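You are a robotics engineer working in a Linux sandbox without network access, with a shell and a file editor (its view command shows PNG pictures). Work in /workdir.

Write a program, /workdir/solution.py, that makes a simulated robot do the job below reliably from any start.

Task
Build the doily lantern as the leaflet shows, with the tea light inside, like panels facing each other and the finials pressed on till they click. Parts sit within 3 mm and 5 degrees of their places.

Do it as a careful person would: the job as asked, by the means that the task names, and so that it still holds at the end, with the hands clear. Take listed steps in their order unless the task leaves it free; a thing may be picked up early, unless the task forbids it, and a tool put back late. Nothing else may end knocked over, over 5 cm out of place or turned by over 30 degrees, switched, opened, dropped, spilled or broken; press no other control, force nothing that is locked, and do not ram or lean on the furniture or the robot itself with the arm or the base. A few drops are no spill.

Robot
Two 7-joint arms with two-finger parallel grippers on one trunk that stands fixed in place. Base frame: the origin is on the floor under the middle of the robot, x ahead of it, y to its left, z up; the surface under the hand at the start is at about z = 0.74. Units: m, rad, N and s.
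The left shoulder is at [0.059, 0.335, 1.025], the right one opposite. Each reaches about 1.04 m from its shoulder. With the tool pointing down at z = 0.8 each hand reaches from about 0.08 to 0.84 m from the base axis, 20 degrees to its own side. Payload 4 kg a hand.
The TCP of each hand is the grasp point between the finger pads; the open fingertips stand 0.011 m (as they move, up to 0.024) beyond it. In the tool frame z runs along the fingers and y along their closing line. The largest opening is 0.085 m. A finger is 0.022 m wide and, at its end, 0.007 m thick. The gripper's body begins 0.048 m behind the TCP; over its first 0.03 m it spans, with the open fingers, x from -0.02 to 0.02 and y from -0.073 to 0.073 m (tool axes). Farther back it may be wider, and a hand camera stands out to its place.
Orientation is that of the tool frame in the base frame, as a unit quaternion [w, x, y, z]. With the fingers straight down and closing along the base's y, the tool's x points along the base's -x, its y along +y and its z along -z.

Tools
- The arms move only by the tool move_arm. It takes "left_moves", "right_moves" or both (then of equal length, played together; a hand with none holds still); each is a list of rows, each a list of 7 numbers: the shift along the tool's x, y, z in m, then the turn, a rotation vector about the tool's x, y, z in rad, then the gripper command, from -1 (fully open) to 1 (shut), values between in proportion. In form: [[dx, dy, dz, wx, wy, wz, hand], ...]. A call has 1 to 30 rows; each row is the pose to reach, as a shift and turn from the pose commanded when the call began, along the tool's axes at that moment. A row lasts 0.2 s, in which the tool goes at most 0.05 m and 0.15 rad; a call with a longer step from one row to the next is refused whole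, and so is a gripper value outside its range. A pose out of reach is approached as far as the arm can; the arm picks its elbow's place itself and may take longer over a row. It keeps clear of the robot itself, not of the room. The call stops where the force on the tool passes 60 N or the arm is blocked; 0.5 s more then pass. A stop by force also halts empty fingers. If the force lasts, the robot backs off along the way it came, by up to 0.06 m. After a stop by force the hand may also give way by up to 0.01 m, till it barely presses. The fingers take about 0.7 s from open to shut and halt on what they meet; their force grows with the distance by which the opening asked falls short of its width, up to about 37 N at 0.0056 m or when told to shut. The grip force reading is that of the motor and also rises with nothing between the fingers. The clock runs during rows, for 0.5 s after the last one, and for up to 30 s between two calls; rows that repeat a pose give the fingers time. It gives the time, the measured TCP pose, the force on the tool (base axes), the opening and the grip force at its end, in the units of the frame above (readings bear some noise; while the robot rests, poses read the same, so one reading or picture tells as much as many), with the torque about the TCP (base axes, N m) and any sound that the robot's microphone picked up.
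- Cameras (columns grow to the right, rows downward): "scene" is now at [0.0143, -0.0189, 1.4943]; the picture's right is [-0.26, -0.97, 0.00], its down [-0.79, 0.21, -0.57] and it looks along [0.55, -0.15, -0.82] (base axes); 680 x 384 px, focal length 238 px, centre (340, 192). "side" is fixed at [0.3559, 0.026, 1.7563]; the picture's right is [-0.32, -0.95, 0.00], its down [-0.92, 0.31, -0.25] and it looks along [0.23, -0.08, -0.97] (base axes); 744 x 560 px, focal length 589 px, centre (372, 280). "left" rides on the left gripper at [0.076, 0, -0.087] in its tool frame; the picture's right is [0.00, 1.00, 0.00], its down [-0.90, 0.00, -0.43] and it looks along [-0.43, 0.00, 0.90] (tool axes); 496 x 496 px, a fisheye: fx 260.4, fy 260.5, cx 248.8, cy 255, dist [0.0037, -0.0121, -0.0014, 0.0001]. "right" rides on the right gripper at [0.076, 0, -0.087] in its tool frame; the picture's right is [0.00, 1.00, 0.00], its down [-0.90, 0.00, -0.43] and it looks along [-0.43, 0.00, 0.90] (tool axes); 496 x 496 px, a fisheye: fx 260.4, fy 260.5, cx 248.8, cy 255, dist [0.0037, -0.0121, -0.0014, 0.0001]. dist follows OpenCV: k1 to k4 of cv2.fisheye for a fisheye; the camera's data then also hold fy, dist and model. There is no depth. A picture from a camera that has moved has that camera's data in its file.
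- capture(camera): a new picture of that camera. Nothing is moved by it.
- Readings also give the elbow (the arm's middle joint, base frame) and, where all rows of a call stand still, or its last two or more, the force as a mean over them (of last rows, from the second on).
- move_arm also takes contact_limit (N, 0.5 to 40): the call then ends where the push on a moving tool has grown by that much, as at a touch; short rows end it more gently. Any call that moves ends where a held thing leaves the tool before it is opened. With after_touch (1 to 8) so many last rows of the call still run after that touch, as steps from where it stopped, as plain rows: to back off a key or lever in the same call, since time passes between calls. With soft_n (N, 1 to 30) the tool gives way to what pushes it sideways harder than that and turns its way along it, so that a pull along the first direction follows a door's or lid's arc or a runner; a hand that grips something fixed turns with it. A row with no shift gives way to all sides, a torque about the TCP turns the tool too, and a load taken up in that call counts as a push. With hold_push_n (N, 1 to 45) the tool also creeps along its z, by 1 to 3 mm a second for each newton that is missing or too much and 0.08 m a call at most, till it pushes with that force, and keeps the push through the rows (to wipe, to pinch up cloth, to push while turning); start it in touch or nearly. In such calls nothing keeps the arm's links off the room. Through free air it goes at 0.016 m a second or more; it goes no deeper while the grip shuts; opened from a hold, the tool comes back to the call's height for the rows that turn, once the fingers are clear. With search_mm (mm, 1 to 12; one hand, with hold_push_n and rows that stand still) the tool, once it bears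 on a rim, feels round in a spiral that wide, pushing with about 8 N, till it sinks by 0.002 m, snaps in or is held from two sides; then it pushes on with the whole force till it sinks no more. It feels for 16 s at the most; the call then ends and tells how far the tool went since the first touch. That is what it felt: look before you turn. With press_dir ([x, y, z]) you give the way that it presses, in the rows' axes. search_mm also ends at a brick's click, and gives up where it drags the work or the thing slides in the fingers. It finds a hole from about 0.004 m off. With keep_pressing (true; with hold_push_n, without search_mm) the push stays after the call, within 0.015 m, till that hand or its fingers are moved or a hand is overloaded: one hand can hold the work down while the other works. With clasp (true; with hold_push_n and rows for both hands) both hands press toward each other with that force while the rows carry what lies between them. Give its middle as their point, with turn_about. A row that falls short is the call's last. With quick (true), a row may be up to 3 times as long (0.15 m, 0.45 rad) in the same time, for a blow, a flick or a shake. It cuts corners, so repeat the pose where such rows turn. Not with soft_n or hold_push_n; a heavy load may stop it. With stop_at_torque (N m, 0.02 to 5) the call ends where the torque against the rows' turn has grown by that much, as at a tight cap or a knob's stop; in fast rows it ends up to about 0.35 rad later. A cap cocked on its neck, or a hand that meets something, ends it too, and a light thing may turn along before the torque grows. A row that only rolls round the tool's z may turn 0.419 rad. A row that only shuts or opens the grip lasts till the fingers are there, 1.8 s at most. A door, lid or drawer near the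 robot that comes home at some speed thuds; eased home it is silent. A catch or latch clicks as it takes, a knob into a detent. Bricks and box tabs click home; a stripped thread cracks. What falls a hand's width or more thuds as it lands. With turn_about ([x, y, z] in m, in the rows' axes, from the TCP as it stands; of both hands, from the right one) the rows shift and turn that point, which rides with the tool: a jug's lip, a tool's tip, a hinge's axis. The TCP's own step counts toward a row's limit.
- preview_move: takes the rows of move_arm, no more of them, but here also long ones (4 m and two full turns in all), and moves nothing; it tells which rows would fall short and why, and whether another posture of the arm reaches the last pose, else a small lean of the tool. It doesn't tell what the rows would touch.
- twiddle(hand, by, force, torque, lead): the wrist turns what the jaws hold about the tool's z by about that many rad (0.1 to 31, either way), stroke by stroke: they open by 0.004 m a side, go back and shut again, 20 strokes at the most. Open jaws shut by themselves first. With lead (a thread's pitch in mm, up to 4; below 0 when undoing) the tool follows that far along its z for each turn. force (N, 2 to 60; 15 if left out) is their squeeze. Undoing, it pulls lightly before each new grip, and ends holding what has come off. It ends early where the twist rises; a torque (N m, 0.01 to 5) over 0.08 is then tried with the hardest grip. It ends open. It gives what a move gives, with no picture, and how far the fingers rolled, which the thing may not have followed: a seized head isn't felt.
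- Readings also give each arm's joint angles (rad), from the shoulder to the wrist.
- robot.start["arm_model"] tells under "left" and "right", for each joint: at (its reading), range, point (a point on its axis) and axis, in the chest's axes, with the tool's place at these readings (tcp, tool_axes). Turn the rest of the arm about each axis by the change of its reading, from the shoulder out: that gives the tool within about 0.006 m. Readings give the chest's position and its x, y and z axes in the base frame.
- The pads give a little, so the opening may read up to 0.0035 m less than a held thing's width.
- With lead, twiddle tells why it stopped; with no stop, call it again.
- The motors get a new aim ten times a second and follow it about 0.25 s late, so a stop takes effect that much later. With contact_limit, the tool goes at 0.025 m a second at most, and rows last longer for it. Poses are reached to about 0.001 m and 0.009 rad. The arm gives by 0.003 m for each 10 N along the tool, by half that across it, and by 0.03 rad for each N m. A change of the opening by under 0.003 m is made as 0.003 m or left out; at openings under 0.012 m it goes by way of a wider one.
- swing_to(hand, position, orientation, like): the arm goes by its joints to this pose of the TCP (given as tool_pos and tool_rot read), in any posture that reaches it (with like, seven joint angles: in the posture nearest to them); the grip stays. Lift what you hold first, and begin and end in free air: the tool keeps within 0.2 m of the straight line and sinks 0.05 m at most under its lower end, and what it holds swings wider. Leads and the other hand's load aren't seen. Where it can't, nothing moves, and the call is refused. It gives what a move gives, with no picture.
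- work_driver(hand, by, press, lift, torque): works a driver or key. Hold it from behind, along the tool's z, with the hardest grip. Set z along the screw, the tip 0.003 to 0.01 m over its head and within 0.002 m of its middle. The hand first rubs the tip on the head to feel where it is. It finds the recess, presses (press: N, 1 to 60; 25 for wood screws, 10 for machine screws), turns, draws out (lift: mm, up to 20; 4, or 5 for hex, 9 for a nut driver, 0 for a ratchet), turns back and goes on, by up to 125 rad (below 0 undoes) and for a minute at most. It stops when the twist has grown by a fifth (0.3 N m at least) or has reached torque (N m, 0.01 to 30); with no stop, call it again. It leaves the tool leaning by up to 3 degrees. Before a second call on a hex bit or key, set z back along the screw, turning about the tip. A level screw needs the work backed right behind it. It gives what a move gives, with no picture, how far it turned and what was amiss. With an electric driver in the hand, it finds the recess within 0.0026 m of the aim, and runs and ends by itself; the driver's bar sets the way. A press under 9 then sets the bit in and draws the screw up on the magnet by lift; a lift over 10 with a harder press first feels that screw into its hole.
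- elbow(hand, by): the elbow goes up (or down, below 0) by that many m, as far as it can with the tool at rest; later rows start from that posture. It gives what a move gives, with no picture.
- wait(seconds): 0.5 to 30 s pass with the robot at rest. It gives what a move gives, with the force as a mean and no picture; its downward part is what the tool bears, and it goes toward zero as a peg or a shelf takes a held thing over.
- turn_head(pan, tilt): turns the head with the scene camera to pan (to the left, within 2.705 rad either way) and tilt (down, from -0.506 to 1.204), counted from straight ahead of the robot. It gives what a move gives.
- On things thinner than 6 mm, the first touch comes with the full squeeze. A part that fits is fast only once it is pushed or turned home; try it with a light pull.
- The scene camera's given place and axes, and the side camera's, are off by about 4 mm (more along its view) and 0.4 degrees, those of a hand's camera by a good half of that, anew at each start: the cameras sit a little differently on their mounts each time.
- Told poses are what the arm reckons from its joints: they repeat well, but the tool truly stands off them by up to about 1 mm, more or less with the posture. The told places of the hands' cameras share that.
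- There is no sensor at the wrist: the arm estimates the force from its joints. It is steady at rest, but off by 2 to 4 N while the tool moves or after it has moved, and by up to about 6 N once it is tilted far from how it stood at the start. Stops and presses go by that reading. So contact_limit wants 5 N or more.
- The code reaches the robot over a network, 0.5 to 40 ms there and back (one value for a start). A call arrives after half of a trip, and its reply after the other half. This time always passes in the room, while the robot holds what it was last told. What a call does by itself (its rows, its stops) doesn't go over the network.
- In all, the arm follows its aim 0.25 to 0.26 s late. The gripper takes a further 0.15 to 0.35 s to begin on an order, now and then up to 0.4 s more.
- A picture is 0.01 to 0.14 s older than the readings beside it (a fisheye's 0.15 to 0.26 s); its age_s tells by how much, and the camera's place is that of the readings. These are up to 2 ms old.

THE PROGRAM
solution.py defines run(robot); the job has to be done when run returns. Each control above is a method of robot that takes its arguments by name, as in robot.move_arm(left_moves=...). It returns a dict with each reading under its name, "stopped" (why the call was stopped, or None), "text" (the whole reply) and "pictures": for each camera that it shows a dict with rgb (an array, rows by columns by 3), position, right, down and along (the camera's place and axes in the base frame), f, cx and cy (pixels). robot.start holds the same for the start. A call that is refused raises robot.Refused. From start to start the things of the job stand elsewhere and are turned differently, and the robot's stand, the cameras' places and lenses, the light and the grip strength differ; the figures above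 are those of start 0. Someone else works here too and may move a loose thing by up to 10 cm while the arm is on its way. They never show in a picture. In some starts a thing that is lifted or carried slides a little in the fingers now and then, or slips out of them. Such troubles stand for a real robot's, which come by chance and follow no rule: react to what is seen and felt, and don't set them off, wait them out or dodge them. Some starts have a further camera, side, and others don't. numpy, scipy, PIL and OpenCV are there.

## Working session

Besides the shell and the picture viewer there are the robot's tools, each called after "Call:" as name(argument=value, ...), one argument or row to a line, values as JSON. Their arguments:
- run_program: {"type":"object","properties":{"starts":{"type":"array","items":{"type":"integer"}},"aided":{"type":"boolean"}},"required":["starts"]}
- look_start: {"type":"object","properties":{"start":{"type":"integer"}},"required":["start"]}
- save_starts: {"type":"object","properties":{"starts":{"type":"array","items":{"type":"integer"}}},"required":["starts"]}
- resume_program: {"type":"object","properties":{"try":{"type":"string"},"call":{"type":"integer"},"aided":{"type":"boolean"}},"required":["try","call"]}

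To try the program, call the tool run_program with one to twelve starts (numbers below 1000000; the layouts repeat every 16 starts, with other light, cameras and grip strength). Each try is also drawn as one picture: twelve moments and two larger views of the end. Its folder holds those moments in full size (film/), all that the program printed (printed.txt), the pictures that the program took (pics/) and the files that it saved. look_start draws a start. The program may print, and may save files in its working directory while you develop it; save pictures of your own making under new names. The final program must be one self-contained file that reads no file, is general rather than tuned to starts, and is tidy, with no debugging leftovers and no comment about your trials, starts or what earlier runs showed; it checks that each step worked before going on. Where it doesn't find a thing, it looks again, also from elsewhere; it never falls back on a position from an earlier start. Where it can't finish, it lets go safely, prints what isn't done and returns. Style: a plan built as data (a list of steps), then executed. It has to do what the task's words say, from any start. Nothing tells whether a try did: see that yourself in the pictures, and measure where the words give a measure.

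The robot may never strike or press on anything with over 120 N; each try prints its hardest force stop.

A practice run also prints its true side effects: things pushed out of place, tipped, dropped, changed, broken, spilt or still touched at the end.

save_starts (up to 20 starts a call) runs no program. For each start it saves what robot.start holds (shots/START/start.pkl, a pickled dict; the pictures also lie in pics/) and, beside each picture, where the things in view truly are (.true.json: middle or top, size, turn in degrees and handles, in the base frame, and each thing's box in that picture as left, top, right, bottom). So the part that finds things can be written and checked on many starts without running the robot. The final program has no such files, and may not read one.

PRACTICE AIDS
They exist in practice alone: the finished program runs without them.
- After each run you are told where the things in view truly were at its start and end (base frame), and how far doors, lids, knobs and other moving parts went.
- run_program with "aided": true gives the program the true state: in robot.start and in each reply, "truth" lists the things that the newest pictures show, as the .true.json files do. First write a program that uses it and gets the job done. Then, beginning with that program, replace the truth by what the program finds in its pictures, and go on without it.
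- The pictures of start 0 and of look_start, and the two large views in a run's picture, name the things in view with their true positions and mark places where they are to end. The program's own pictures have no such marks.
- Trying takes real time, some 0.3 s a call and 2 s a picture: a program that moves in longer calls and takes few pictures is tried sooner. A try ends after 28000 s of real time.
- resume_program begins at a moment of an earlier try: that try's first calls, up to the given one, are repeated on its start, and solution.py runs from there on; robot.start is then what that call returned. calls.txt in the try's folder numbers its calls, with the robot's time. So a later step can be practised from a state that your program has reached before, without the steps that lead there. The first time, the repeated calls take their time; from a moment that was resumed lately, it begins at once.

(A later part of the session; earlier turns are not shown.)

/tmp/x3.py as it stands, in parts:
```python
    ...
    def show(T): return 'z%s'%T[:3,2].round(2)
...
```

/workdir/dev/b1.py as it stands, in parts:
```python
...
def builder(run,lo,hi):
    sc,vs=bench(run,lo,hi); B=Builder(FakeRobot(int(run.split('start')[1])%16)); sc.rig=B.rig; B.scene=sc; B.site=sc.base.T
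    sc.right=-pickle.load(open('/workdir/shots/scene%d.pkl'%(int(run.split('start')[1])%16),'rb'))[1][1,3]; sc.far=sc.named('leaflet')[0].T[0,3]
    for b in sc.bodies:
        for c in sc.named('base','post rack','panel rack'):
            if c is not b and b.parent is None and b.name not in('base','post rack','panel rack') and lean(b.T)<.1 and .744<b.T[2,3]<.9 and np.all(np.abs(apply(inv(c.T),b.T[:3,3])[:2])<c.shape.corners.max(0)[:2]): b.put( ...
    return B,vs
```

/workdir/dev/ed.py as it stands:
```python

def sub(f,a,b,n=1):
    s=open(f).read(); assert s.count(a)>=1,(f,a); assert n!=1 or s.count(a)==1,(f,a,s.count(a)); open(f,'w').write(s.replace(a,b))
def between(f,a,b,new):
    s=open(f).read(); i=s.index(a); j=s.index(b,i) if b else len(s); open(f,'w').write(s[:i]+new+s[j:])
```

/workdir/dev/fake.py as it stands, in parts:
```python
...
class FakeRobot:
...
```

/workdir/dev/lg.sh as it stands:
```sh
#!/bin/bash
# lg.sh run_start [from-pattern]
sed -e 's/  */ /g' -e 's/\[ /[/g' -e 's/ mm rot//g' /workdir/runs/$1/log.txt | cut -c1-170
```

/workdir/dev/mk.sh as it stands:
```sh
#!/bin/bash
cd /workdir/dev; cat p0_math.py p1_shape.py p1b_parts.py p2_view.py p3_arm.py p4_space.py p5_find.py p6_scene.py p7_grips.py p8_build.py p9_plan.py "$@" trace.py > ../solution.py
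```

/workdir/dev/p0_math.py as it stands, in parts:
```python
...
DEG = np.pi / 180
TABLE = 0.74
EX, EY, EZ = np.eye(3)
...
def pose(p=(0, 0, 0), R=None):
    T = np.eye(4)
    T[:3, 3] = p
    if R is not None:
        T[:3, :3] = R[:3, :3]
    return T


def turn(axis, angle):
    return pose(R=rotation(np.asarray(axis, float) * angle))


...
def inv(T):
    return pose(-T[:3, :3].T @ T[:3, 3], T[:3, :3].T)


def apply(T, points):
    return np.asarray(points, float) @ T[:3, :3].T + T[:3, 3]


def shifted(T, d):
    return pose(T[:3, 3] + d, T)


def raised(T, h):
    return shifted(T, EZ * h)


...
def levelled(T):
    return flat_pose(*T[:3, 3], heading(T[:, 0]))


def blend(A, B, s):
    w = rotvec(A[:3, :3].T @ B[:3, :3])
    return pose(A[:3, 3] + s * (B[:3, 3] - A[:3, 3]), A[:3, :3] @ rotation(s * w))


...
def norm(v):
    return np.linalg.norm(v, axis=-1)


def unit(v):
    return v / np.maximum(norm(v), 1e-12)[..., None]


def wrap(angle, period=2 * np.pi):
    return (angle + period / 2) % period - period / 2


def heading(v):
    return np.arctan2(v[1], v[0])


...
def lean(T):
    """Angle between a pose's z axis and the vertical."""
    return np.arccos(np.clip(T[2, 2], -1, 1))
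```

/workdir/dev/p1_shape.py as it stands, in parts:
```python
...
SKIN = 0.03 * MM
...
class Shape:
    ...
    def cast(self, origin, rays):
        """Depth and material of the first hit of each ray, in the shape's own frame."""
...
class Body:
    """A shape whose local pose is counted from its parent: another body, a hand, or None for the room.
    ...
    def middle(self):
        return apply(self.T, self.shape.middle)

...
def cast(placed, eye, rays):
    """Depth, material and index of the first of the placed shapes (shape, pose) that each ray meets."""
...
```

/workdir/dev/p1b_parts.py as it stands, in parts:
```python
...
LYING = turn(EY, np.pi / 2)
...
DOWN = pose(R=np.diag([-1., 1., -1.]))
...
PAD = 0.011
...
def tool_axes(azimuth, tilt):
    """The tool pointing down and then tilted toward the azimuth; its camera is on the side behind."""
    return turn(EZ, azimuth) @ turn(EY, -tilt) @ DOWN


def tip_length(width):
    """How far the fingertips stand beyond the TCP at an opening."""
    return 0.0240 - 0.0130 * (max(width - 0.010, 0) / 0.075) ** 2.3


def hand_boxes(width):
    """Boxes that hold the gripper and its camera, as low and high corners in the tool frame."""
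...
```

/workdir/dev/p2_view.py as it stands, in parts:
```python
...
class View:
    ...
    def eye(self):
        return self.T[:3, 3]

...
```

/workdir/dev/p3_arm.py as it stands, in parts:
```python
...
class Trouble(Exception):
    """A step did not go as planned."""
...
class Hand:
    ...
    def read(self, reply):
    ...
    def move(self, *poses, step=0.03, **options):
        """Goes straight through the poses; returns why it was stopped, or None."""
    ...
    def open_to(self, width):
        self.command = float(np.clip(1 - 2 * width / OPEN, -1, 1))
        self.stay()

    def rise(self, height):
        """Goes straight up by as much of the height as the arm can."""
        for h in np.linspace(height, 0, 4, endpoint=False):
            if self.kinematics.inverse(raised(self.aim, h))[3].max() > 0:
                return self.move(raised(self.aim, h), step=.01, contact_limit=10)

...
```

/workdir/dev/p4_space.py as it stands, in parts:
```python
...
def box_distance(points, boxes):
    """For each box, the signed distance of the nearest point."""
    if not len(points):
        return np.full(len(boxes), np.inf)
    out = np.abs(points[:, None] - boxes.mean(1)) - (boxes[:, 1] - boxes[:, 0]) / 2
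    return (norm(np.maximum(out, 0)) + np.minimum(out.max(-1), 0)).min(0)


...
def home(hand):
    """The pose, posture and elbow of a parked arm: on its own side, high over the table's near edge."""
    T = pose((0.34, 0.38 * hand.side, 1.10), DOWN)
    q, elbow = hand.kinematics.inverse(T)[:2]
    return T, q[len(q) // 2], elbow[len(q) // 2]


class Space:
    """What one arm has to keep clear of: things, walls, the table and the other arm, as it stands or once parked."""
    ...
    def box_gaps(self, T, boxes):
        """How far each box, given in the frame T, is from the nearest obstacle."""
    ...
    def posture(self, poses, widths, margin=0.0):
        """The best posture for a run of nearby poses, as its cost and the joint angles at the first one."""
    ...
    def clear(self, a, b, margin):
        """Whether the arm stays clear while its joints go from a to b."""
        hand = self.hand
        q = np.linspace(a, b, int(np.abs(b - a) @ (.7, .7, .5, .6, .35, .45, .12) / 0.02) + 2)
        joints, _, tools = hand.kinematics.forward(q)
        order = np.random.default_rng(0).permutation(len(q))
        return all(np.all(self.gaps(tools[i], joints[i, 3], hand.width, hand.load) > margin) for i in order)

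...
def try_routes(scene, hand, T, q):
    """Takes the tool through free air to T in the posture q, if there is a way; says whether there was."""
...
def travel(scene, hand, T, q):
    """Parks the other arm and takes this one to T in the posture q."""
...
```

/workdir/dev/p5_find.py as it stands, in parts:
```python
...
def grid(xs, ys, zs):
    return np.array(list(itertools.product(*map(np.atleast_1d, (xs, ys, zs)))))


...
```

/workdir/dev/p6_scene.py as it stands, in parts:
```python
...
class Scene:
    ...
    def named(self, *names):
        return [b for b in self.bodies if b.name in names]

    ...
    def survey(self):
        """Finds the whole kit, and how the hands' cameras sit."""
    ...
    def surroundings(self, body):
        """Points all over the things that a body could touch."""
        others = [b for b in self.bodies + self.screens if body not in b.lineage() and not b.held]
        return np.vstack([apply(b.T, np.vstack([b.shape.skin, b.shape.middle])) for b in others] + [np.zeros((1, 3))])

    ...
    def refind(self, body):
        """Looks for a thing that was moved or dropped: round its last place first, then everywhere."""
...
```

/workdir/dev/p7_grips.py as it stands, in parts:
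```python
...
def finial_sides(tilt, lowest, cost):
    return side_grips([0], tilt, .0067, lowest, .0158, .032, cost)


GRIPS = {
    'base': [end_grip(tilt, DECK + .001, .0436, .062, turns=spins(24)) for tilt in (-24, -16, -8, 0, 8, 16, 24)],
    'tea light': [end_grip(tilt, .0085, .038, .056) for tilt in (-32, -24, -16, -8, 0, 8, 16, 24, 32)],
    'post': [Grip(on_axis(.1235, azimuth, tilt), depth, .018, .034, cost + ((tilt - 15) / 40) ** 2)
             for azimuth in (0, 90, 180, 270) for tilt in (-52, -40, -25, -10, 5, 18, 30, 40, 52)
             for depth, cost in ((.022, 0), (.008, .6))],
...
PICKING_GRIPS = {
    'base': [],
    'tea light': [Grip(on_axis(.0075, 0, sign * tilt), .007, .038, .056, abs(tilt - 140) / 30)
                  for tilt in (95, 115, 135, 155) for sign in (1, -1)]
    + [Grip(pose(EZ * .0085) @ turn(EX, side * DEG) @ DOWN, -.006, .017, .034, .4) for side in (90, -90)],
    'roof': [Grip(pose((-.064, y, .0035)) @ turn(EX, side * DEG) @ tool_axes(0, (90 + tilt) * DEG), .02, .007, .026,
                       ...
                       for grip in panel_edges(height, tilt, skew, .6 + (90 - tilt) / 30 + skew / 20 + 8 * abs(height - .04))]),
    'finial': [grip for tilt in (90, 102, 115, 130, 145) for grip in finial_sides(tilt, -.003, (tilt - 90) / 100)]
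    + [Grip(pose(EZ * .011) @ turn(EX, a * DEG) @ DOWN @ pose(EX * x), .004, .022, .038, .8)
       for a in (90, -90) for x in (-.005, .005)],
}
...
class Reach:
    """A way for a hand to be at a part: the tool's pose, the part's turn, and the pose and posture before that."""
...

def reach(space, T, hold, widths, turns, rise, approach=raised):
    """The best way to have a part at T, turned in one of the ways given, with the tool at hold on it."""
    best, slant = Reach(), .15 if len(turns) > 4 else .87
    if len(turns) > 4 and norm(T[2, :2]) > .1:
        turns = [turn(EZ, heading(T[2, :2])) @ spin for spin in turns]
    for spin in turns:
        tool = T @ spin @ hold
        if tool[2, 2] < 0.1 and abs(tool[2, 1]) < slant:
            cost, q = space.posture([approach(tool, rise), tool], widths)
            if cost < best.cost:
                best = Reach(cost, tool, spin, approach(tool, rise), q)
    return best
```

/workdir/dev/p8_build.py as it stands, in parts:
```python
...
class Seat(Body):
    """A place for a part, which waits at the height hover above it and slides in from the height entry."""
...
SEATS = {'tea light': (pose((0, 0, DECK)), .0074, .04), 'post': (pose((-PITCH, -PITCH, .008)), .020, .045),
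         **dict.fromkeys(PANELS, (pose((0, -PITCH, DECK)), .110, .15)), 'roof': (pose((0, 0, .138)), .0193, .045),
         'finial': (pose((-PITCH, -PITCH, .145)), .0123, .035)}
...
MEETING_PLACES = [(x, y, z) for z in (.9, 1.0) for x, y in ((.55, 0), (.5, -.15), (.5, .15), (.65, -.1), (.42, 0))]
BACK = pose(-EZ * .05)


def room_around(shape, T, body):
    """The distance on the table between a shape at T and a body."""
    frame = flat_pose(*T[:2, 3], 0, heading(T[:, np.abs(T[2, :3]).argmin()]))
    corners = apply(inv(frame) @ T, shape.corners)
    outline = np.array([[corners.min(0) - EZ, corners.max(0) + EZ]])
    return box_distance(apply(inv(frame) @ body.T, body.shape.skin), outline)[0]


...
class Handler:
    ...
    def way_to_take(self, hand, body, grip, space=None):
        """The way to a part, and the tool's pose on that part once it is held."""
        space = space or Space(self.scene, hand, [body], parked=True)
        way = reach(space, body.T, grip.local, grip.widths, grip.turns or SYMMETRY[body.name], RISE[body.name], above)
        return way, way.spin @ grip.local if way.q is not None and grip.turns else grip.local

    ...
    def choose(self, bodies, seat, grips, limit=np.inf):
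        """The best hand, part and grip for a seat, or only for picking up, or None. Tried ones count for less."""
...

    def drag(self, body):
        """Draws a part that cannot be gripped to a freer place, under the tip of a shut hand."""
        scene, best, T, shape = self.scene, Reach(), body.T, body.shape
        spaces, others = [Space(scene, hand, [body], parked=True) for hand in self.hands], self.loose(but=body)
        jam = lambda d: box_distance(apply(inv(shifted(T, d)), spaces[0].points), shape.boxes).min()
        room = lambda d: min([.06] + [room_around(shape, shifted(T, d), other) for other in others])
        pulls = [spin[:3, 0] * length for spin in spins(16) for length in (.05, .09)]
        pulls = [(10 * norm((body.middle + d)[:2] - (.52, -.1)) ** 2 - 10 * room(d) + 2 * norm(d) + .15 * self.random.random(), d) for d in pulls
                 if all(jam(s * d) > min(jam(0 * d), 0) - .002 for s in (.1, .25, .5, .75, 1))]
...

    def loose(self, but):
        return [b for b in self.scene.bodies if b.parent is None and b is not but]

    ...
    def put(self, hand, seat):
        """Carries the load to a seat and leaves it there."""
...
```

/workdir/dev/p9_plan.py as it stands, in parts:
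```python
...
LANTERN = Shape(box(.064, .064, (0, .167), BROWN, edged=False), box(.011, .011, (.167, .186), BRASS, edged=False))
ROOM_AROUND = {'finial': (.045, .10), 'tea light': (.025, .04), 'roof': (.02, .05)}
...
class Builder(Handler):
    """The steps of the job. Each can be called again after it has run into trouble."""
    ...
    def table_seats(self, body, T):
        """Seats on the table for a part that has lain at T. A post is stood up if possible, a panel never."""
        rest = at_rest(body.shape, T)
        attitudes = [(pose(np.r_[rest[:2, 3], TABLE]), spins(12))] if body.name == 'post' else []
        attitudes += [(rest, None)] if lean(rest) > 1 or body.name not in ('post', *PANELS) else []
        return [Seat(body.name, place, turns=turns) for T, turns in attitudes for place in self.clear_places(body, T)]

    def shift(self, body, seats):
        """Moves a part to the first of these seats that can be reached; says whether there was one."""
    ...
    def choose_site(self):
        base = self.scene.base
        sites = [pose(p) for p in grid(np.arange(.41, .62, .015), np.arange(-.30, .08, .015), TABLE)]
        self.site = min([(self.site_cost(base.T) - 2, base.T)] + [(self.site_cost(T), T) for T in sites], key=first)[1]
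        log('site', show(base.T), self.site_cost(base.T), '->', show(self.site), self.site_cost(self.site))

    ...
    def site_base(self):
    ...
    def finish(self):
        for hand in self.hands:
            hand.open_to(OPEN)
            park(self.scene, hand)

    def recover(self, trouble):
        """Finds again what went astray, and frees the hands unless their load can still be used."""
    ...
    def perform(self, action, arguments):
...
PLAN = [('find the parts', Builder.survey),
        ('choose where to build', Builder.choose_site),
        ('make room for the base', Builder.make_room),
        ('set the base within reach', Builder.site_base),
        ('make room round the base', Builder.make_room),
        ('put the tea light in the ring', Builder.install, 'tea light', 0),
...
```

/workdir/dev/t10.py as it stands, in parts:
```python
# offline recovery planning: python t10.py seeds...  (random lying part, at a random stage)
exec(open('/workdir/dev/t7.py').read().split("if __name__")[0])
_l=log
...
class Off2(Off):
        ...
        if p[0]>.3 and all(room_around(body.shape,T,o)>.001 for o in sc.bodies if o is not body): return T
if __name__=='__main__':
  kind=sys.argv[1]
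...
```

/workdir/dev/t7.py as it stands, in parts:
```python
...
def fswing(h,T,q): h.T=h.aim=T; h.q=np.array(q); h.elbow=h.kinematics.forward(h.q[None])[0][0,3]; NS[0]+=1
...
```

View /tmp/a.png

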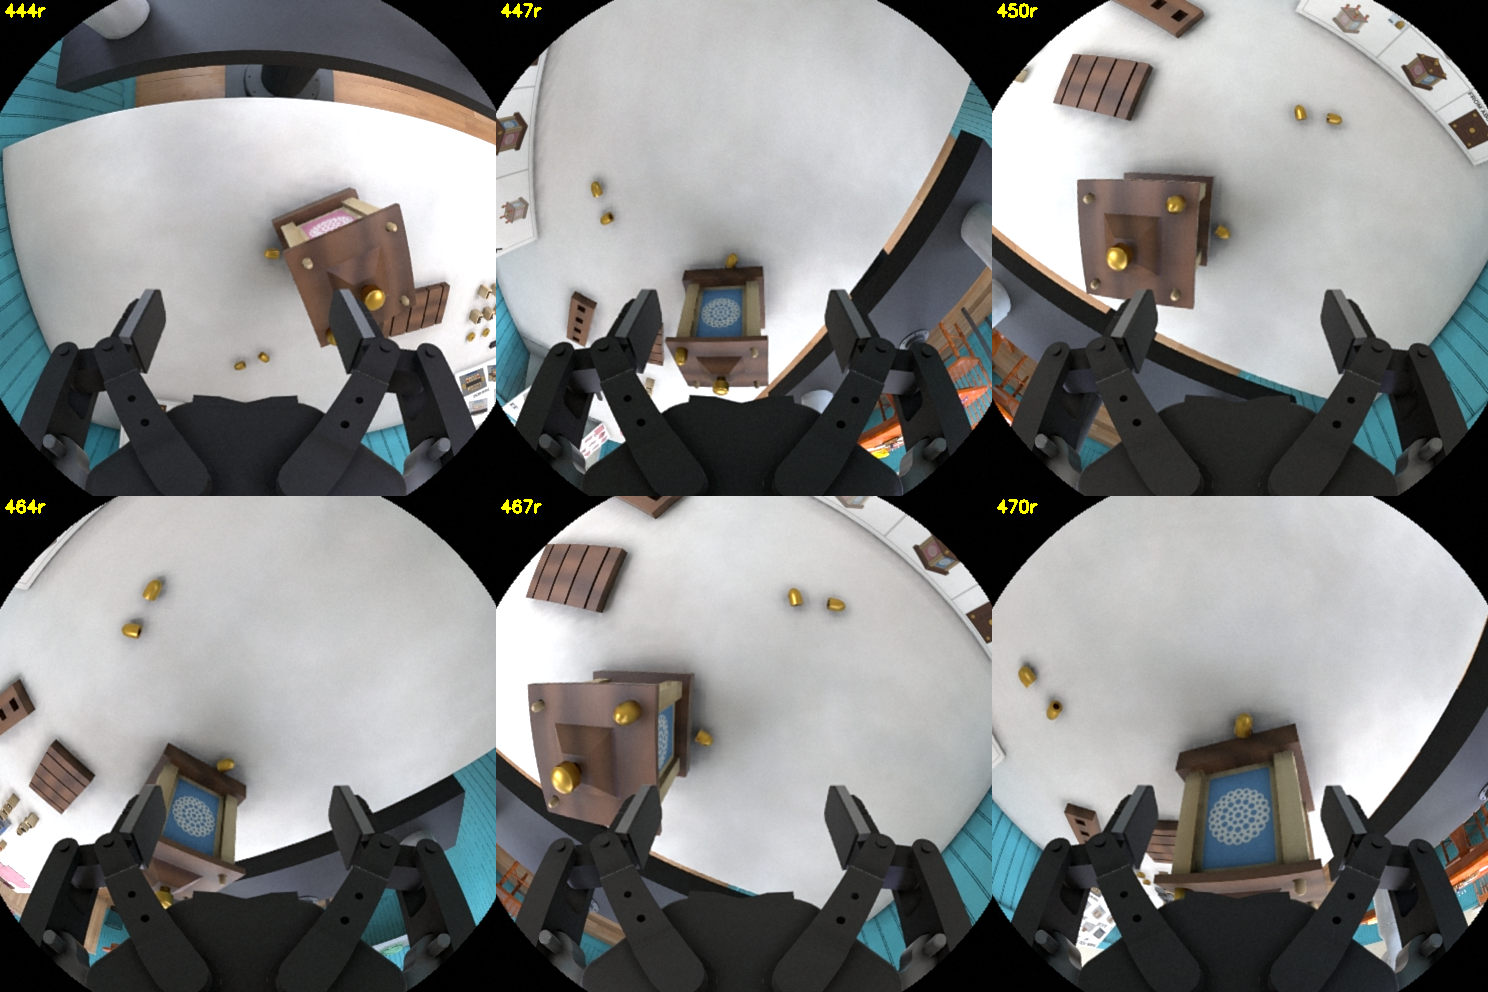

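```bash
cd /workdir/dev; python - <<'E'
exec(open('ed.py').read())
sub('p7_grips.py',"""    'finial': [grip for tilt in (90, 102, 115, 130, 145) for grip in finial_sides(tilt, -.003, (tilt - 90) / 100)]
""","""    'finial': [grip for tilt in (90, 102, 115, 130, 145) for grip in finial_sides(tilt, -.003, (tilt - 90) / 100)]
    + finial_sides(64, .0005, .6)
""")
sub('p7_grips.py',"""def reach(space, T, hold,""",'''def fingertip(point, R):
    """The pose of a shut hand, turned as R, whose lowest edge is at a point."""
    corners = apply(R, grid((-PAD, PAD), (-.0075, .0075), tip_length(0)))
    return pose(point - corners[corners[:, 2] < corners[:, 2].min() + SKIN].mean(0), R)


def touch_points(body, pull):
    """Costs and points at which a fingertip can draw a part along from on top, or push a round one from behind."""
    T, shape, aside, rolls = body.T, body.shape, np.cross(EZ, unit(pull)), body.name in ('finial', 'tea light')
    for step in np.vstack([np.eye(3), -np.eye(3), np.zeros(3)]) * np.ptp(shape.corners, axis=0) * .3:
        over = apply(T, shape.middle + step) + EZ * .2
        top = over - EZ * min(cast([(shape, T)], over, -EZ[None])[0][0], 1)
        if top[2] > TABLE:
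            off = top - body.middle
            yield 2 * rolls + 10 * (top[2] - TABLE) + 5 * norm(off) + 200 * (off @ aside) ** 2, top, True
    foot = np.r_[body.middle[:2], apply(T, shape.corners)[:, 2].min() + .003]
    for offset in (0, .004, -.004, .008, -.008, .012, -.012) if rolls else ():
        yield 30 * abs(offset), foot + aside * offset, False


def behind(tool, body, pull):
    """The pose from which a shut hand, going along a pull, pushes a part that it would overlap at tool; or None."""
    starts = [shifted(tool, -unit(pull) * back) for back in (0, *np.arange(.015, .07, .004))]
    apart = lambda T: box_distance(apply(inv(T) @ body.T, body.shape.skin), hand_boxes(0)).min()
    return next((T for T in starts if apart(T) > .004), None) if apart(tool) < -.003 else None


def reach(space, T, hold,''')
between('p8_build.py','    def drag(self, body):','    def loose(self','''    def pulls(self, body):
        """Costs and level shifts that would take a part to a freer place without running it into anything."""
        T, shape, others, points = body.T, body.shape, self.loose(but=body), self.scene.surroundings(body)
        jam = lambda d: box_distance(apply(inv(shifted(T, d)), points), shape.boxes).min()
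        nearest = min(others, key=lambda other: room_around(shape, T, other))
        for spin, length in itertools.product(spins(16), (.05, .09, .13)):
            d = (levelled(nearest.T) @ spin)[:3, 0] * length
            if all(jam(s * d) > min(jam(0 * d), 0) - .002 for s in (.1, .25, .5, .75, 1)):
                room = min([.06] + [room_around(shape, shifted(T, d), other) for other in others])
                remote = norm((body.middle + d)[:2] - (.52, -.1))
                yield 10 * remote ** 2 - 10 * room + 2 * length + .15 * self.random.random(), d

    def way_to_drag(self, body):
        """The hand, its way to the part, the pose at which it ends, and whether it draws the part from on top."""
        spaces = [Space(self.scene, hand, [body], parked=True) for hand in self.hands]
        options = [(cost + extra + lean(R @ DOWN) + .01 * k, pull, turn(EZ, heading(pull)) @ spin @ R, point, on_top)
                   for cost, pull in self.pulls(body) for extra, point, on_top in touch_points(body, pull)
                   for k, spin in enumerate(spins(8)) for R in FINGER_LEANS]
        best, least = None, np.inf
        for cost, pull, R, point, on_top in sorted(options, key=first):
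            if cost + .3 > least:
                break
            tool = fingertip(point, R)
            start, end = tool if on_top else behind(tool, body, pull), shifted(tool, pull)
            for space in [] if start is None or spaces[0].box_gaps(start, hand_boxes(0)).min() < -.002 else spaces:
                effort, q = space.posture([raised(start, .04), end, blend(start, end, .5), start], [0], -.002 * on_top)
                if cost + effort < least:
                    least = cost + effort
                    best = space.hand, Reach(least, start, None, raised(start, .04), q), end, on_top
        if not best:
            raise Trouble(f'the {body.name} cannot be reached')
        return best

    def drag(self, body):
        """Brings a part that cannot be gripped to a freer place with the tip of a shut hand."""
        hand, way, end, on_top = self.way_to_drag(body)
        pull = (end - way.T)[:3, 3]
        log('drag', hand.name, pull, on_top, show(way.T), way.cost)
        hand.open_to(0)
        travel(self.scene, hand, way.before, way.q)
        hand.move(raised(way.T, .006), step=.005, contact_limit=8)
        hand.move(raised(way.T, -.012 if on_top else 0), step=.002, contact_limit=6)
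        if on_top:
            hand.move(hand.aim, hand.aim, hand.aim, shifted(hand.aim, pull), step=.005, hold_push_n=7,
                      press_dir=[float(v) for v in -hand.aim[2, :3]])
        else:
            hand.move(shifted(hand.aim, pull), step=.005, contact_limit=12)
        log('  dragged', (hand.T - way.T)[:3, 3], hand.force)
        body.put(shifted(body.T, (hand.T - way.T)[:3, 3] * (1, 1, 0)))
        hand.rise(.06)
        self.scene.refind(body)

''')
sub('p8_build.py',"BACK = pose(-EZ * .05)\n","BACK = pose(-EZ * .05)\nFINGER_LEANS = [tool_axes(0, tilt * DEG) for tilt in (0, 25, -25, -40, 40)] + [DOWN @ turn(EX, a * DEG) for a in (45, -45)]\n")
E
cat > /tmp/y.py <<'E'
exec(open('/workdir/dev/b1.py').read())
B,vs=builder('024_start34',464,470); sc=B.scene
f=min(sc.named('finial'),key=lambda b:norm(b.middle-(.48,-.12,.75))); base=sc.base
for b in sc.named('roof')+[b for b in sc.named('finial') if b.middle[2]>.8]: b.put(b.T,base)
r=np.random.default_rng(int(sys.argv[1]))
for k in range(6):
    side=r.integers(4); yaw=r.choice([0,np.pi/2,np.pi,r.uniform(0,7),r.uniform(0,7)]); L=pose((0,r.uniform(-.06,.06),.0079))@turn(EZ,yaw)@LYING@pose(-f.shape.middle)
    L=shifted(L,EX*(.0645-apply(L,f.shape.corners)[:,0].min())); f.put(base.T@turn(EZ,side*np.pi/2)@L); t=time.time()
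    log=lambda *a:None
    c=B.choose([f],None,GRIPS['finial']+PICKING_GRIPS['finial']); t1=time.time()
    try: h,w,e,top=B.way_to_drag(f); s='%s top=%s pull %s lean %.0f cost %.2f'%(h.name,top,((e-w.T)[:3,3]@base.T[:3,:3]@turn(EZ,side*np.pi/2)[:3,:3]).round(3),lean(w.T@DOWN)/DEG,w.cost)
    except Trouble as x: s=str(x)
    print(side,f.middle.round(2),'yaw %.0f'%(yaw/DEG),'grip',bool(c),s,'%.0fs'%(time.time()-t1),flush=True)
E
export OMP_NUM_THREADS=1; (timeout 550 python /tmp/y.py 1 > /tmp/o1.txt 2>&1 &); timeout 550 python /tmp/y.py 0; sleep 20; cat /tmp/o1.txt
```

```text
3 [ 0.43 -0.1   0.75] yaw 108 grip True left top=False pull [0.083 0.083 0.   ] lean 45 cost 1.20 44s
0 [0.51 0.04 0.75] yaw 243 grip False left top=True pull [ 0.046 -0.019 -0.   ] lean 40 cost 3.11 58s
2 [0.36 0.01 0.75] yaw 180 grip True right top=False pull [0.045 0.108 0.   ] lean 40 cost 1.56 39s
1 [0.46 0.07 0.75] yaw 293 grip False right top=False pull [-0.    -0.081 -0.   ] lean 25 cost 1.98 42s
0 [0.52 0.01 0.75] yaw 120 grip False left top=False pull [ 0.     0.161 -0.   ] lean 25 cost 2.14 52s
1 [0.41 0.05 0.75] yaw 0 grip True right top=False pull [0.    0.113 0.   ] lean 25 cost 1.77 40s
1 [0.37 0.04 0.75] yaw 180 grip True right top=False pull [0.    0.117 0.   ] lean 25 cost 1.64 38s
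0 [0.52 0.01 0.75] yaw 90 grip False left top=True pull [ 0.064 -0.064  0.   ] lean 45 cost 3.00 65s
2 [ 0.38 -0.04  0.75] yaw 180 grip True left top=False pull [0.    0.157 0.   ] lean 25 cost 1.28 22s
3 [ 0.48 -0.08  0.75] yaw 90 grip False right top=False pull [ 0.     0.157 -0.   ] lean 40 cost 1.53 48s
3 [ 0.46 -0.09  0.75] yaw 0 grip True right top=False pull [ 0.     0.153 -0.   ] lean 40 cost 1.56 55s
0 [0.5  0.07 0.75] yaw 112 grip False left top=False pull [ 0.045 -0.108  0.   ] lean 40 cost 1.70 42s
```

```bash
cd /workdir/dev; sed -i 's/if cost + .3 > least:/if cost + .6 > least:/' p8_build.py; cat > e10.py <<'E'

_tall = []
_Sinit = Space.__init__
def _S2(self, scene, hand, ignore=(), parked=False, sinking=0.0, extra=(), beside=None):
    _Sinit(self, scene, hand, ignore, parked, sinking, list(extra) + _tall, beside)
Space.__init__ = _S2
def trial(B, k):
    sc, base = B.scene, B.scene.base
    r = np.random.default_rng(int(abs(B.rig.robot.start['pictures']['scene']['position'][0]) * 1e6) + k)
    _tall.clear()
    for _ in range(12):
        f = sc.named('finial')[r.integers(4)]
        side = base.T @ turn(EZ, r.integers(4) * np.pi / 2); yaw = r.choice([np.pi / 2, -np.pi / 2, r.uniform(0, 7), r.uniform(0, 7)])
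        T = side @ pose((.105, r.uniform(-.04, .04), .0079)) @ turn(EZ, yaw) @ LYING @ pose(-f.shape.middle)
        if min(room_around(f.shape, T, o) for o in B.loose(but=f) if o is not base) > .05 and B.shift(f, [Seat('finial', T)]): break
    else: return
    gapx = apply(inv(side) @ f.T, f.shape.corners)[:, 0].min() - .064
    pull = -side[:3, 0] * (gapx - .001)
    B.pulls = lambda b: [(0, pull)]
    old = globals()['behind']
    try:
        h, way, end, top = B.way_to_drag(f)
        st = way.T; d = box_distance(apply(inv(st) @ f.T, f.shape.skin), hand_boxes(0)).min()
        B.way_to_drag = lambda b: (h, way, shifted(st, unit(pull) * (gapx + d - .001)), top)
        B.drag(f)
    finally:
        del B.pulls; B.__dict__.pop('way_to_drag', 0)
    log('INJECT gap %.1f yaw %.0f' % (1000 * (apply(inv(side) @ f.T, f.shape.corners)[:, 0].min() - .064), heading((inv(side) @ f.T)[:, 2]) / DEG), side[:2, 0])
    _tall.append(Body('lantern', LANTERN, base.T))
    for n in range(4):
        B.tried = []
        if B.shift(f, B.table_seats(f, f.T)):
            return log('INJECT freed after', n)
        B.drag(f)
    log('FAILED to free')
def run(robot):
    B = Builder(robot)
    for title, action, *a in PLAN[:5]: B.perform(action, a)
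    for k in range(3):
        try: trial(B, k)
        except Trouble as e:
            log('FAILED', e)
            with contextlib.suppress(Trouble): B.recover(e)
    B.finish()
E
./mk.sh e10.py
```

```text
(no output)
```

Call:
run_program(
  starts=[2,9,4,14],
)

```text
start 2: the program ran to its end; ended at 743 s after 267 calls; force stops 0; side effects: none; picture: runs/025_start2/film.png
truly, at the start (base frame, m): lantern base middle [0.452, -0.011, 0.757], turned -66.0 degrees; lantern post middle [0.766, 0.269, 0.819], turned 76.0 degrees; lantern post middle [0.755, 0.222, 0.819], turned 76.0 degrees; lantern post middle [0.744, 0.176, 0.819], turned -14.0 degrees; lantern post middle [0.733, 0.129, 0.819], turned -104.0 degrees; tea light middle [0.635, -0.244, 0.758], turned 26.0 degrees; doily panel middle [0.579, 0.246, 0.799], turned 8.0 degrees; doily panel middle [0.589, 0.17, 0.799], turned 8.0 degrees; doily panel middle [0.584, 0.208, 0.799], turned 8.0 degrees; doily panel middle [0.594, 0.133, 0.799], turned 8.0 degrees; lantern roof middle [0.753, 0.014, 0.764], turned -91.0 degrees; brass finial middle [0.698, -0.147, 0.748], turned -87.0 degrees; brass finial middle [0.677, -0.1, 0.748], turned 43.0 degrees; brass finial middle [0.491, -0.162, 0.748], turned 162.0 degrees; brass finial middle [0.6, -0.135, 0.748], turned 59.0 degrees; panel rack middle [0.586, 0.192, 0.749], turned -82.0 degrees
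truly, at the end (base frame, m): lantern base middle [0.452, -0.01, 0.757], turned -65.0 degrees; lantern post middle [0.766, 0.269, 0.819], turned 76.0 degrees; lantern post middle [0.755, 0.222, 0.819], turned 76.0 degrees; lantern post middle [0.744, 0.176, 0.819], turned -14.0 degrees; lantern post middle [0.733, 0.129, 0.819], turned -104.0 degrees; tea light middle [0.635, -0.244, 0.758], turned 26.0 degrees; doily panel middle [0.579, 0.246, 0.799], turned 8.0 degrees; doily panel middle [0.589, 0.17, 0.799], turned 8.0 degrees; doily panel middle [0.584, 0.208, 0.799], turned 8.0 degrees; doily panel middle [0.594, 0.133, 0.799], turned 8.0 degrees; lantern roof middle [0.753, 0.014, 0.764], turned -91.0 degrees; brass finial middle [0.521, -0.241, 0.748], turned 92.0 degrees; brass finial middle [0.677, -0.1, 0.748], turned 43.0 degrees; brass finial middle [0.464, -0.301, 0.748], turned 154.0 degrees; brass finial middle [0.6, -0.135, 0.748], turned 59.0 degrees; letter l block middle [0.56, 0.405, 0.756], turned -97.0 degrees

start 9: the program ran to its end; ended at 536 s after 189 calls; force stops 0; side effects: none; picture: runs/025_start9/film.png
truly, at the start (base frame, m): lantern base middle [0.468, -0.173, 0.757], turned 4.0 degrees; lantern post middle [0.787, 0.211, 0.819], turned 57.0 degrees; lantern post middle [0.76, 0.171, 0.819], turned 57.0 degrees; lantern post middle [0.734, 0.131, 0.819], turned -33.0 degrees; lantern post middle [0.708, 0.09, 0.819], turned -123.0 degrees; tea light middle [0.775, 0.02, 0.758], turned -171.0 degrees; doily panel middle [0.601, 0.1, 0.799], turned -17.0 degrees; doily panel middle [0.58, 0.027, 0.799], turned -17.0 degrees; doily panel middle [0.591, 0.063, 0.799], turned -17.0 degrees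; doily panel middle [0.569, -0.009, 0.799], turned -17.0 degrees; lantern roof middle [0.603, -0.416, 0.764], turned 160.0 degrees; brass finial middle [0.67, -0.204, 0.748], turned 16.0 degrees; brass finial middle [0.699, -0.11, 0.748], turned 12.0 degrees; brass finial middle [0.716, -0.209, 0.748], turned 4.0 degrees; brass finial middle [0.684, -0.022, 0.748], turned -47.0 degrees; letter a block middle [0.56, 0.465, 0.756], turned 2.0 degrees
truly, at the end (base frame, m): lantern base middle [0.468, -0.173, 0.757], turned 5.0 degrees; lantern post middle [0.787, 0.211, 0.819], turned 57.0 degrees; lantern post middle [0.76, 0.171, 0.819], turned 57.0 degrees; lantern post middle [0.734, 0.131, 0.819], turned -33.0 degrees; lantern post middle [0.708, 0.09, 0.819], turned -123.0 degrees; tea light middle [0.775, 0.02, 0.758], turned -171.0 degrees; doily panel middle [0.601, 0.1, 0.799], turned -17.0 degrees; doily panel middle [0.58, 0.027, 0.799], turned -17.0 degrees; doily panel middle [0.591, 0.063, 0.799], turned -17.0 degrees; doily panel middle [0.569, -0.009, 0.799], turned -17.0 degrees; lantern roof middle [0.603, -0.416, 0.764], turned 160.0 degrees; brass finial middle [0.67, -0.204, 0.748], turned 16.0 degrees; brass finial middle [0.427, -0.088, 0.748], turned -84.0 degrees; brass finial middle [0.461, -0.42, 0.748], turned -130.0 degrees; brass finial middle [0.684, -0.022, 0.748], turned -47.0 degrees; letter l block middle [0.56, 0.355, 0.756], turned -97.0 degrees

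start 4: the program ran to its end; ended at 671 s after 232 calls; force stops 0; side effects: lantern finial3 is still touched; picture: runs/025_start4/film.png
truly, at the start (base frame, m): lantern base middle [0.61, -0.069, 0.757], turned 58.0 degrees; lantern post middle [0.695, 0.273, 0.819], turned 94.0 degrees; lantern post middle [0.698, 0.225, 0.819], turned 94.0 degrees; lantern post middle [0.701, 0.177, 0.819], turned 4.0 degrees; lantern post middle [0.704, 0.129, 0.819], turned -86.0 degrees; tea light middle [0.367, 0.037, 0.758], turned -81.0 degrees; doily panel middle [0.481, 0.237, 0.799], turned 7.0 degrees; doily panel middle [0.49, 0.161, 0.799], turned 7.0 degrees; doily panel middle [0.485, 0.199, 0.799], turned 7.0 degrees; doily panel middle [0.495, 0.124, 0.799], turned 7.0 degrees; lantern roof middle [0.498, -0.325, 0.764], turned -5.0 degrees; brass finial middle [0.656, -0.201, 0.748], turned -171.0 degrees; brass finial middle [0.59, -0.202, 0.748], turned -83.0 degrees; brass finial middle [0.7, -0.232, 0.748], turned 141.0 degrees; brass finial middle [0.398, -0.074, 0.748], turned 127.0 degrees; panel rack middle [0.487, 0.183, 0.749], turned -83.0 degrees
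truly, at the end (base frame, m): lantern base middle [0.578, -0.03, 0.757], turned 2.0 degrees; lantern post middle [0.695, 0.273, 0.819], turned 94.0 degrees; lantern post middle [0.698, 0.225, 0.819], turned 94.0 degrees; lantern post middle [0.701, 0.177, 0.819], turned 4.0 degrees; lantern post middle [0.704, 0.129, 0.819], turned -86.0 degrees; tea light middle [0.367, 0.037, 0.758], turned -81.0 degrees; doily panel middle [0.481, 0.237, 0.799], turned 7.0 degrees; doily panel middle [0.49, 0.161, 0.799], turned 7.0 degrees; doily panel middle [0.485, 0.199, 0.799], turned 7.0 degrees; doily panel middle [0.495, 0.124, 0.799], turned 7.0 degrees; lantern roof middle [0.498, -0.325, 0.764], turned -5.0 degrees; brass finial middle [0.656, -0.201, 0.748], turned -171.0 degrees; brass finial middle [0.59, -0.202, 0.748], turned -83.0 degrees; brass finial middle [0.381, -0.2, 0.748], turned -179.0 degrees; brass finial middle [0.113, 0.401, 0.748], turned -105.0 degrees; letter l block middle [0.51, 0.405, 0.756], turned -97.0 degrees

start 14: the program ran to its end; ended at 1175 s after 382 calls; force stops 0; side effects: none; picture: runs/025_start14/film.png
truly, at the start (base frame, m): lantern base middle [0.516, -0.161, 0.757], turned -31.0 degrees; lantern post middle [0.685, 0.155, 0.819], turned 110.0 degrees; lantern post middle [0.702, 0.11, 0.819], turned 110.0 degrees; lantern post middle [0.718, 0.065, 0.819], turned 20.0 degrees; lantern post middle [0.734, 0.02, 0.819], turned -70.0 degrees; tea light middle [0.694, -0.064, 0.758], turned -171.0 degrees; doily panel middle [0.528, 0.112, 0.799], turned 17.0 degrees; doily panel middle [0.55, 0.039, 0.799], turned 17.0 degrees; doily panel middle [0.539, 0.076, 0.799], turned 17.0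 degrees; doily panel middle [0.561, 0.003, 0.799], turned 17.0 degrees; lantern roof middle [0.681, -0.396, 0.764], turned 178.0 degrees; brass finial middle [0.547, -0.518, 0.748], turned 78.0 degrees; brass finial middle [0.639, -0.153, 0.748], turned -63.0 degrees; brass finial middle [0.658, -0.22, 0.748], turned -18.0 degrees; brass finial middle [0.575, -0.389, 0.748], turned -128.0 degrees; panel rack middle [0.544, 0.06, 0.749], turned -73.0 degrees
truly, at the end (base frame, m): lantern base middle [0.453, -0.173, 0.757], turned -83.0 degrees; lantern post middle [0.685, 0.155, 0.819], turned 110.0 degrees; lantern post middle [0.702, 0.11, 0.819], turned 110.0 degrees; lantern post middle [0.718, 0.065, 0.819], turned 20.0 degrees; lantern post middle [0.734, 0.02, 0.819], turned -70.0 degrees; tea light middle [0.694, -0.064, 0.758], turned -171.0 degrees; doily panel middle [0.528, 0.112, 0.799], turned 17.0 degrees; doily panel middle [0.55, 0.039, 0.799], turned 17.0 degrees; doily panel middle [0.539, 0.076, 0.799], turned 17.0 degrees; doily panel middle [0.561, 0.003, 0.799], turned 17.0 degrees; lantern roof middle [0.681, -0.396, 0.764], turned 178.0 degrees; brass finial middle [0.547, -0.518, 0.748], turned 78.0 degrees; brass finial middle [0.5, -0.399, 0.748], turned -86.0 degrees; brass finial middle [0.658, -0.22, 0.748], turned -18.0 degrees; brass finial middle [0.534, -0.148, 0.748], turned 157.0 degrees; letter a block middle [0.56, 0.365, 0.756], turned 2.0 degrees
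```

```bash
cd /workdir/dev; for s in 2 9 4 14; do echo == $s; ./lg.sh 025_start$s | grep -E "TROUBLE|drag|INJECT|FAILED|refound" | awk '/refound/{l=$0;next} {if(l)print substr(l,1,60);l="";print substr($0,1,120)}' ; done
```

```text
== 2
[42 19s] drag left [-0.03 -0.013 0. ] True [551.94 40.55 778.17] [176.19 36.86 0. ] 2.370221350173172
[49 19s] dragged [-0.03 -0.012 0.002] [-0.6 1. 7.8]
[68 24s] refound finial [0.524 0.03 0.748] [522.43 40.52 747
[68 24s] INJECT gap 10.4 yaw -103 [0.916 0.401]
[68 107s] FAILED the finial cannot be reached
[85 112s] drag right [-0.015 0.033 0. ] False [493.12 -144.4 765.24] [-132.65 -27.75 11.49] 1.503910736741961
[91 113s] dragged [-0.015 0.033 0. ] [0.2 -2.1 2.5]
[112 116s] refound finial [0.473 -0.085 0.748] [483.34 -82.0
[112 116s] INJECT gap 3.7 yaw -99 [0.401 -0.916]
[112 150s] drag right [0.14 0.061 0. ] False [457.75 -107.88 768.36] [-126.83 82.95 46.16] 1.5292354956983116
[120 151s] dragged [0.14 0.061 -0. ] [-0.7 -1.9 0.9]
[137 154s] refound finial [0.557 -0.035 0.748] [568.34 -34.4
[153 157s] INJECT freed after 1
[171 165s] drag right [0.014 -0.033 0. ] False [364.28 106.8 765.23] [-32.45 155.12 -64.25] 1.9618055285036635
[178 165s] dragged [0.015 -0.033 0. ] [0.9 2.8 -0.4]
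[196 168s] refound finial [0.388 0.045 0.748] [394.73 53.28 
[196 168s] INJECT gap 4.7 yaw 117 [-0.401 0.916]
[196 205s] drag right [-0.111 -0.049 0. ] False [410.27 70.96 768.5 ] [78.76 120.44 -28.67] 1.9866541189434874
[202 205s] dragged [-0.11 -0.049 0. ] [-0.2 2. -0.8]
[222 209s] refound finial [0.33 0.001 0.748] [334.75 10.38 7
[248 216s] FAILED the finial is not where it was
== 9
[41 19s] drag right [-0.028 -0.002 0. ] True [577.28 -194.15 778.2 ] [179.9 6.02 0. ] 2.372015868388878
[46 19s] dragged [-0.027 -0. 0.002] [2.5 1.7 7.1]
[62 22s] refound finial [0.56 -0.196 0.748] [560.92 -184.96 
[62 22s] INJECT gap 18.7 yaw -97 [0.998 0.067]
[63 44s] FAILED the right arm found no free way
[80 47s] drag right [-0.002 0.033 0. ] False [486.92 -315.1 765.19] [-134.94 -4.52 1.87] 1.3755923787568496
[86 47s] dragged [-0.003 0.033 0. ] [-0.4 0. 2.1]
[102 51s] refound finial [0.48 -0.259 0.751] [480.41 -259.37
[102 51s] INJECT gap 15.0 yaw 59 [0.067 -0.998]
[102 79s] drag right [0.157 0.01 0. ] False [454.02 -269.33 769.47] [-117.52 109.9 26.05] 1.326839420157575
[110 80s] dragged [0.156 0.01 -0. ] [-1. 0.8 1.8]
[124 83s] refound finial [0.578 -0.229 0.748] [586.77 -235.7
[139 84s] INJECT freed after 1
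[156 92s] drag right [0.002 -0.031 0. ] True [425.26 -65.83 778.23] [122.95 131.47 0. ] 2.401902387331372
[161 92s] dragged [0.003 -0.032 0.001] [0.8 -0.2 7. ]
[181 96s] refound finial [0.429 -0.088 0.748] [439.42 -86.94
[181 96s] INJECT gap 15.6 yaw 92 [-0.067 0.998]
[184 98s] FAILED the finial lies another way round
== 4
[56 20s] drag right [-0.029 -0. 0. ] True [684.1 -52.59 778.18] [180. 0.19 0. ] 2.6223410535144613
[61 20s] dragged [-0.027 -0.002 0.002] [0.2 -1.5 6. ]
[81 24s] refound finial [0.667 -0.058 0.748] [669.77 -68.56 
[81 24s] INJECT gap 19.6 yaw 103 [1. 0.002]
[81 95s] drag right [-0.034 -0.083 0. ] True [673.27 -75.1 777.95] [31.14 -155.71 -64.5 ] 3.7887853370153737
[82 113s] FAILED the right arm found no free way
[99 120s] drag left [0.031 0. 0. ] True [466.1 -57.69 778.23] [0.19 -180. -0. ] 2.3669268142566637
[105 120s] dragged [0.032 -0.001 0.001] [-0.4 0.1 7.1]
[122 123s] refound finial [0.487 -0.057 0.748] [486.26 -46.5
[122 123s] INJECT gap 17.2 yaw 92 [-1. -0.002]
[142 127s] INJECT freed after 0
[159 132s] drag left [0.034 0. 0. ] False [437.43 -14.69 768.39] [-54.4 130.95 19.8 ] 1.4137081562667937
[166 132s] dragged [0.034 0. 0. ] [-0.4 -0.2 0.7]
[185 135s] refound finial [0.493 -0.008 0.748] [499.22 1.24 
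[185 135s] INJECT gap 5.8 yaw 57 [-1. -0.002]
[185 160s] drag left [0. -0.161 0. ] False [481.07 23.04 769.47] [-0.16 155. 0.04] 1.4564838865018581
[194 161s] dragged [0. -0.161 0. ] [-0.8 0. 1.5]
[228 169s] refound finial [0.568 -0.043 0.78 ] [573.58 -33.1
[228 169s] FAILED the finial was not found again
== 14
[55 19s] drag right [-0. -0.033 0. ] False [442.86 -23.19 765.21] [-58.22 140.84 -58.34] 1.4084476447228345
[61 19s] dragged [-0. -0.033 -0. ] [0.5 0.6 -0.8]
[80 23s] refound finial [0.454 -0.087 0.748] [460.3 -95.25 7
[80 23s] INJECT gap 1.9 yaw 39 [0.001 1. ]
[80 71s] drag right [-0.073 0. 0. ] False [468.29 -66.48 765.32] [-58.22 140.84 -58.34] 2.191298947565457
[87 72s] dragged [-0.073 0. -0. ] [-0.1 -0.3 -0.8]
[111 76s] refound finial [0.423 -0.095 0.748] [434.35 -94.72
[111 132s] drag right [-0.145 -0.06 0. ] False [441.16 -67.06 768.49] [80.12 119.72 -29.16] 1.8811469690940807
[117 132s] dragged [-0.145 -0.06 -0. ] [-0.3 0.8 -1.7]
[130 134s] refound finial [0.301 -0.159 0.748] [306.62 -149.
[150 139s] INJECT freed after 2
[167 141s] drag right [-0.031 0. 0. ] False [586.07 -173.43 766.95] [180. -0.13 0. ] 0.5911193046767287
[172 141s] dragged [-0.031 0. 0. ] [1. -0.4 -0.9]
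[188 144s] refound finial [0.538 -0.165 0.748] [532.57 -174.
[188 144s] INJECT gap 6.4 yaw 58 [1. -0.001]
[188 172s] drag right [0. 0.081 0. ] False [550.46 -196.05 769.49] [-175.72 0.13 38.96] 1.631093611481426
[195 172s] dragged [0. 0.081 0. ] [0.2 -3.1 -1.4]
[210 175s] refound finial [0.538 -0.098 0.748] [530.4 -105.4
[210 223s] drag right [0. 0.073 0. ] False [554.21 -128.88 765.3 ] [-126.49 -52.29 21.66] 1.873500473432535
[217 223s] dragged [0. 0.073 -0. ] [0.9 -1.8 -2.9]
[232 227s] refound finial [0.526 -0.074 0.748] [521.56 -83.6
[232 299s] drag right [0.05 -0. 0. ] True [537.5 -76.18 776.45] [-126.49 -52.29 21.66] 3.3935119992168703
[240 299s] dragged [0.049 0.001 -0.016] [-5.5 -2.3 9.2]
[255 303s] refound finial [0.536 -0.078 0.748] [533.41 -88.8
[255 360s] drag right [-0. -0.085 0. ] False [548.72 -51.59 765.26] [-126.49 -52.29 21.66] 1.9406561843971577
[262 361s] dragged [0. -0.085 0. ] [0.7 0.1 -1.5]
[278 364s] refound finial [0.535 -0.149 0.748] [530.73 -158.
[278 364s] FAILED to free
[295 372s] drag right [-0. -0.029 0. ] True [460.01 -57.57 778.24] [127.37 127.19 0. ] 2.3923499779645203
[301 372s] dragged [0.002 -0.027 0.001] [1.4 1.8 4.8]
[320 376s] refound finial [0.46 -0.077 0.748] [470.8 -75.41 
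[320 376s] INJECT gap 16.8 yaw 100 [0.001 1. ]
[320 423s] drag right [0.067 0.028 0. ] False [423.45 -70.47 765.34] [115.83 77.28 32.01] 2.2952228842164777
[327 423s] dragged [0.068 0.027 0.001] [-2.2 -0.1 -0.3]
[343 426s] refound finial [0.514 -0.063 0.748] [524.8 -62.06
[343 510s] drag right [0.044 -0.024 0. ] True [523.96 -63.38 776.5 ] [-119.06 -70.82 29.33] 4.380789821144139
[349 510s] dragged [0.045 -0.023 -0.001] [0.1 -0.4 6.5]
[363 513s] refound finial [0.557 -0.087 0.748] [568.26 -85.9
[379 515s] INJECT freed after 2
```

```bash
cd /workdir/dev; cat > t11.py <<'E'
# finial close to the finished lantern: python t11.py seeds...
exec(open('/workdir/dev/t10.py').read().split("if __name__")[0])
def stage(seed):
    r=np.random.default_rng(seed); global S; S=seed%16
    B=Off2(FakeRobot(S)); B.survey(); B.choose_site(); sc=B.scene; sc.base.put(B.site); B.site_base()
    for b in B.loose(but=sc.base):
        if b.name in ROOM_AROUND and room_around(LANTERN,B.site,b)<.04: b.put(B.table_seats(b,b.T)[0].T)
    for title,action,*a in PLAN[5:15]:
        n=a[0]; b=[b for b in sc.named(n) if b.parent is not sc.base][0]; b.local,b.parent=turn(EZ,a[-1]*np.pi/2)@SEATS[n][0],sc.base
    return B,r
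if __name__=='__main__':
  for seed in map(int,sys.argv[1:]):
    B,r=stage(seed); sc=B.scene; base=sc.base; f=sc.named('finial')[0]; res=[]; t=time.time()
    for side in range(4):
        yaw=r.choice([np.pi/2,-np.pi/2,r.uniform(0,7),r.uniform(0,7)]); g=r.choice([.0005,.0005,.005,.012]); L=pose((0,r.uniform(-.06,.06),.0079))@turn(EZ,yaw)@LYING@pose(-f.shape.middle)
        L=shifted(L,EX*(.064+g-apply(L,f.shape.corners)[:,0].min())); f.put(base.T@turn(EZ,side*np.pi/2)@L)
        if min(room_around(f.shape,f.T,o) for o in B.loose(but=f))<0: continue
        for h in B.hands: T,q,e=home(h); fswing(h,T,q)
        c=B.choose([f],None,GRIPS['finial']+PICKING_GRIPS['finial'])
        if c: h,w=c[0],B.way_to_take(c[0],f,c[2])[0]; s='grip%d'%(GRIPS['finial']+PICKING_GRIPS['finial']).index(c[2]); h.width=c[2].opening
        else:
            try: h,w,e,top=B.way_to_drag(f); s='top' if top else 'sweep'; h.width=0
            except Trouble as x: s='NONE'; w=None
        if w and not try_routes(sc,h,w.before,w.q): s+=' NOROUTE'
        res.append('s%d y%d g%d %s |'%(side,wrap(yaw)/DEG,g*1000,s))
    print(seed,base.T[:2,3].round(2),*res,'%.0fs'%(time.time()-t),flush=True)
E
export OMP_NUM_THREADS=1; (timeout 560 python t11.py 0 1 2 3 4 5 6 7 > /tmp/o1.txt 2>&1 &); timeout 560 python t11.py 8 9 10 11 12 13 14 15; cat /tmp/o1.txt
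```

```text
Traceback (most recent call last):
  File "/workdir/dev/t11.py", line 2, in <module>
    exec(open('/workdir/dev/t10.py').read().split("if __name__")[0])
    ~~~~^^^^^^^^^^^^^^^^^^^^^^^^^^^^^^^^^^^^^^^^^^^^^^^^^^^^^^^^^^^^
  File "<string>", line 2
    exec(open('/workdir/dev/t7.py').read().split("
                                                 ^
SyntaxError: unterminated string literal (detected at line 2)Traceback (most recent call last):
  File "/workdir/dev/t11.py", line 2, in <module>
    exec(open('/workdir/dev/t10.py').read().split("if __name__")[0])
    ~~~~^^^^^^^^^^^^^^^^^^^^^^^^^^^^^^^^^^^^^^^^^^^^^^^^^^^^^^^^^^^^
  File "<string>", line 2
    exec(open('/workdir/dev/t7.py').read().split("
                                                 ^
SyntaxError: unterminated string literal (detected at line 2)
```

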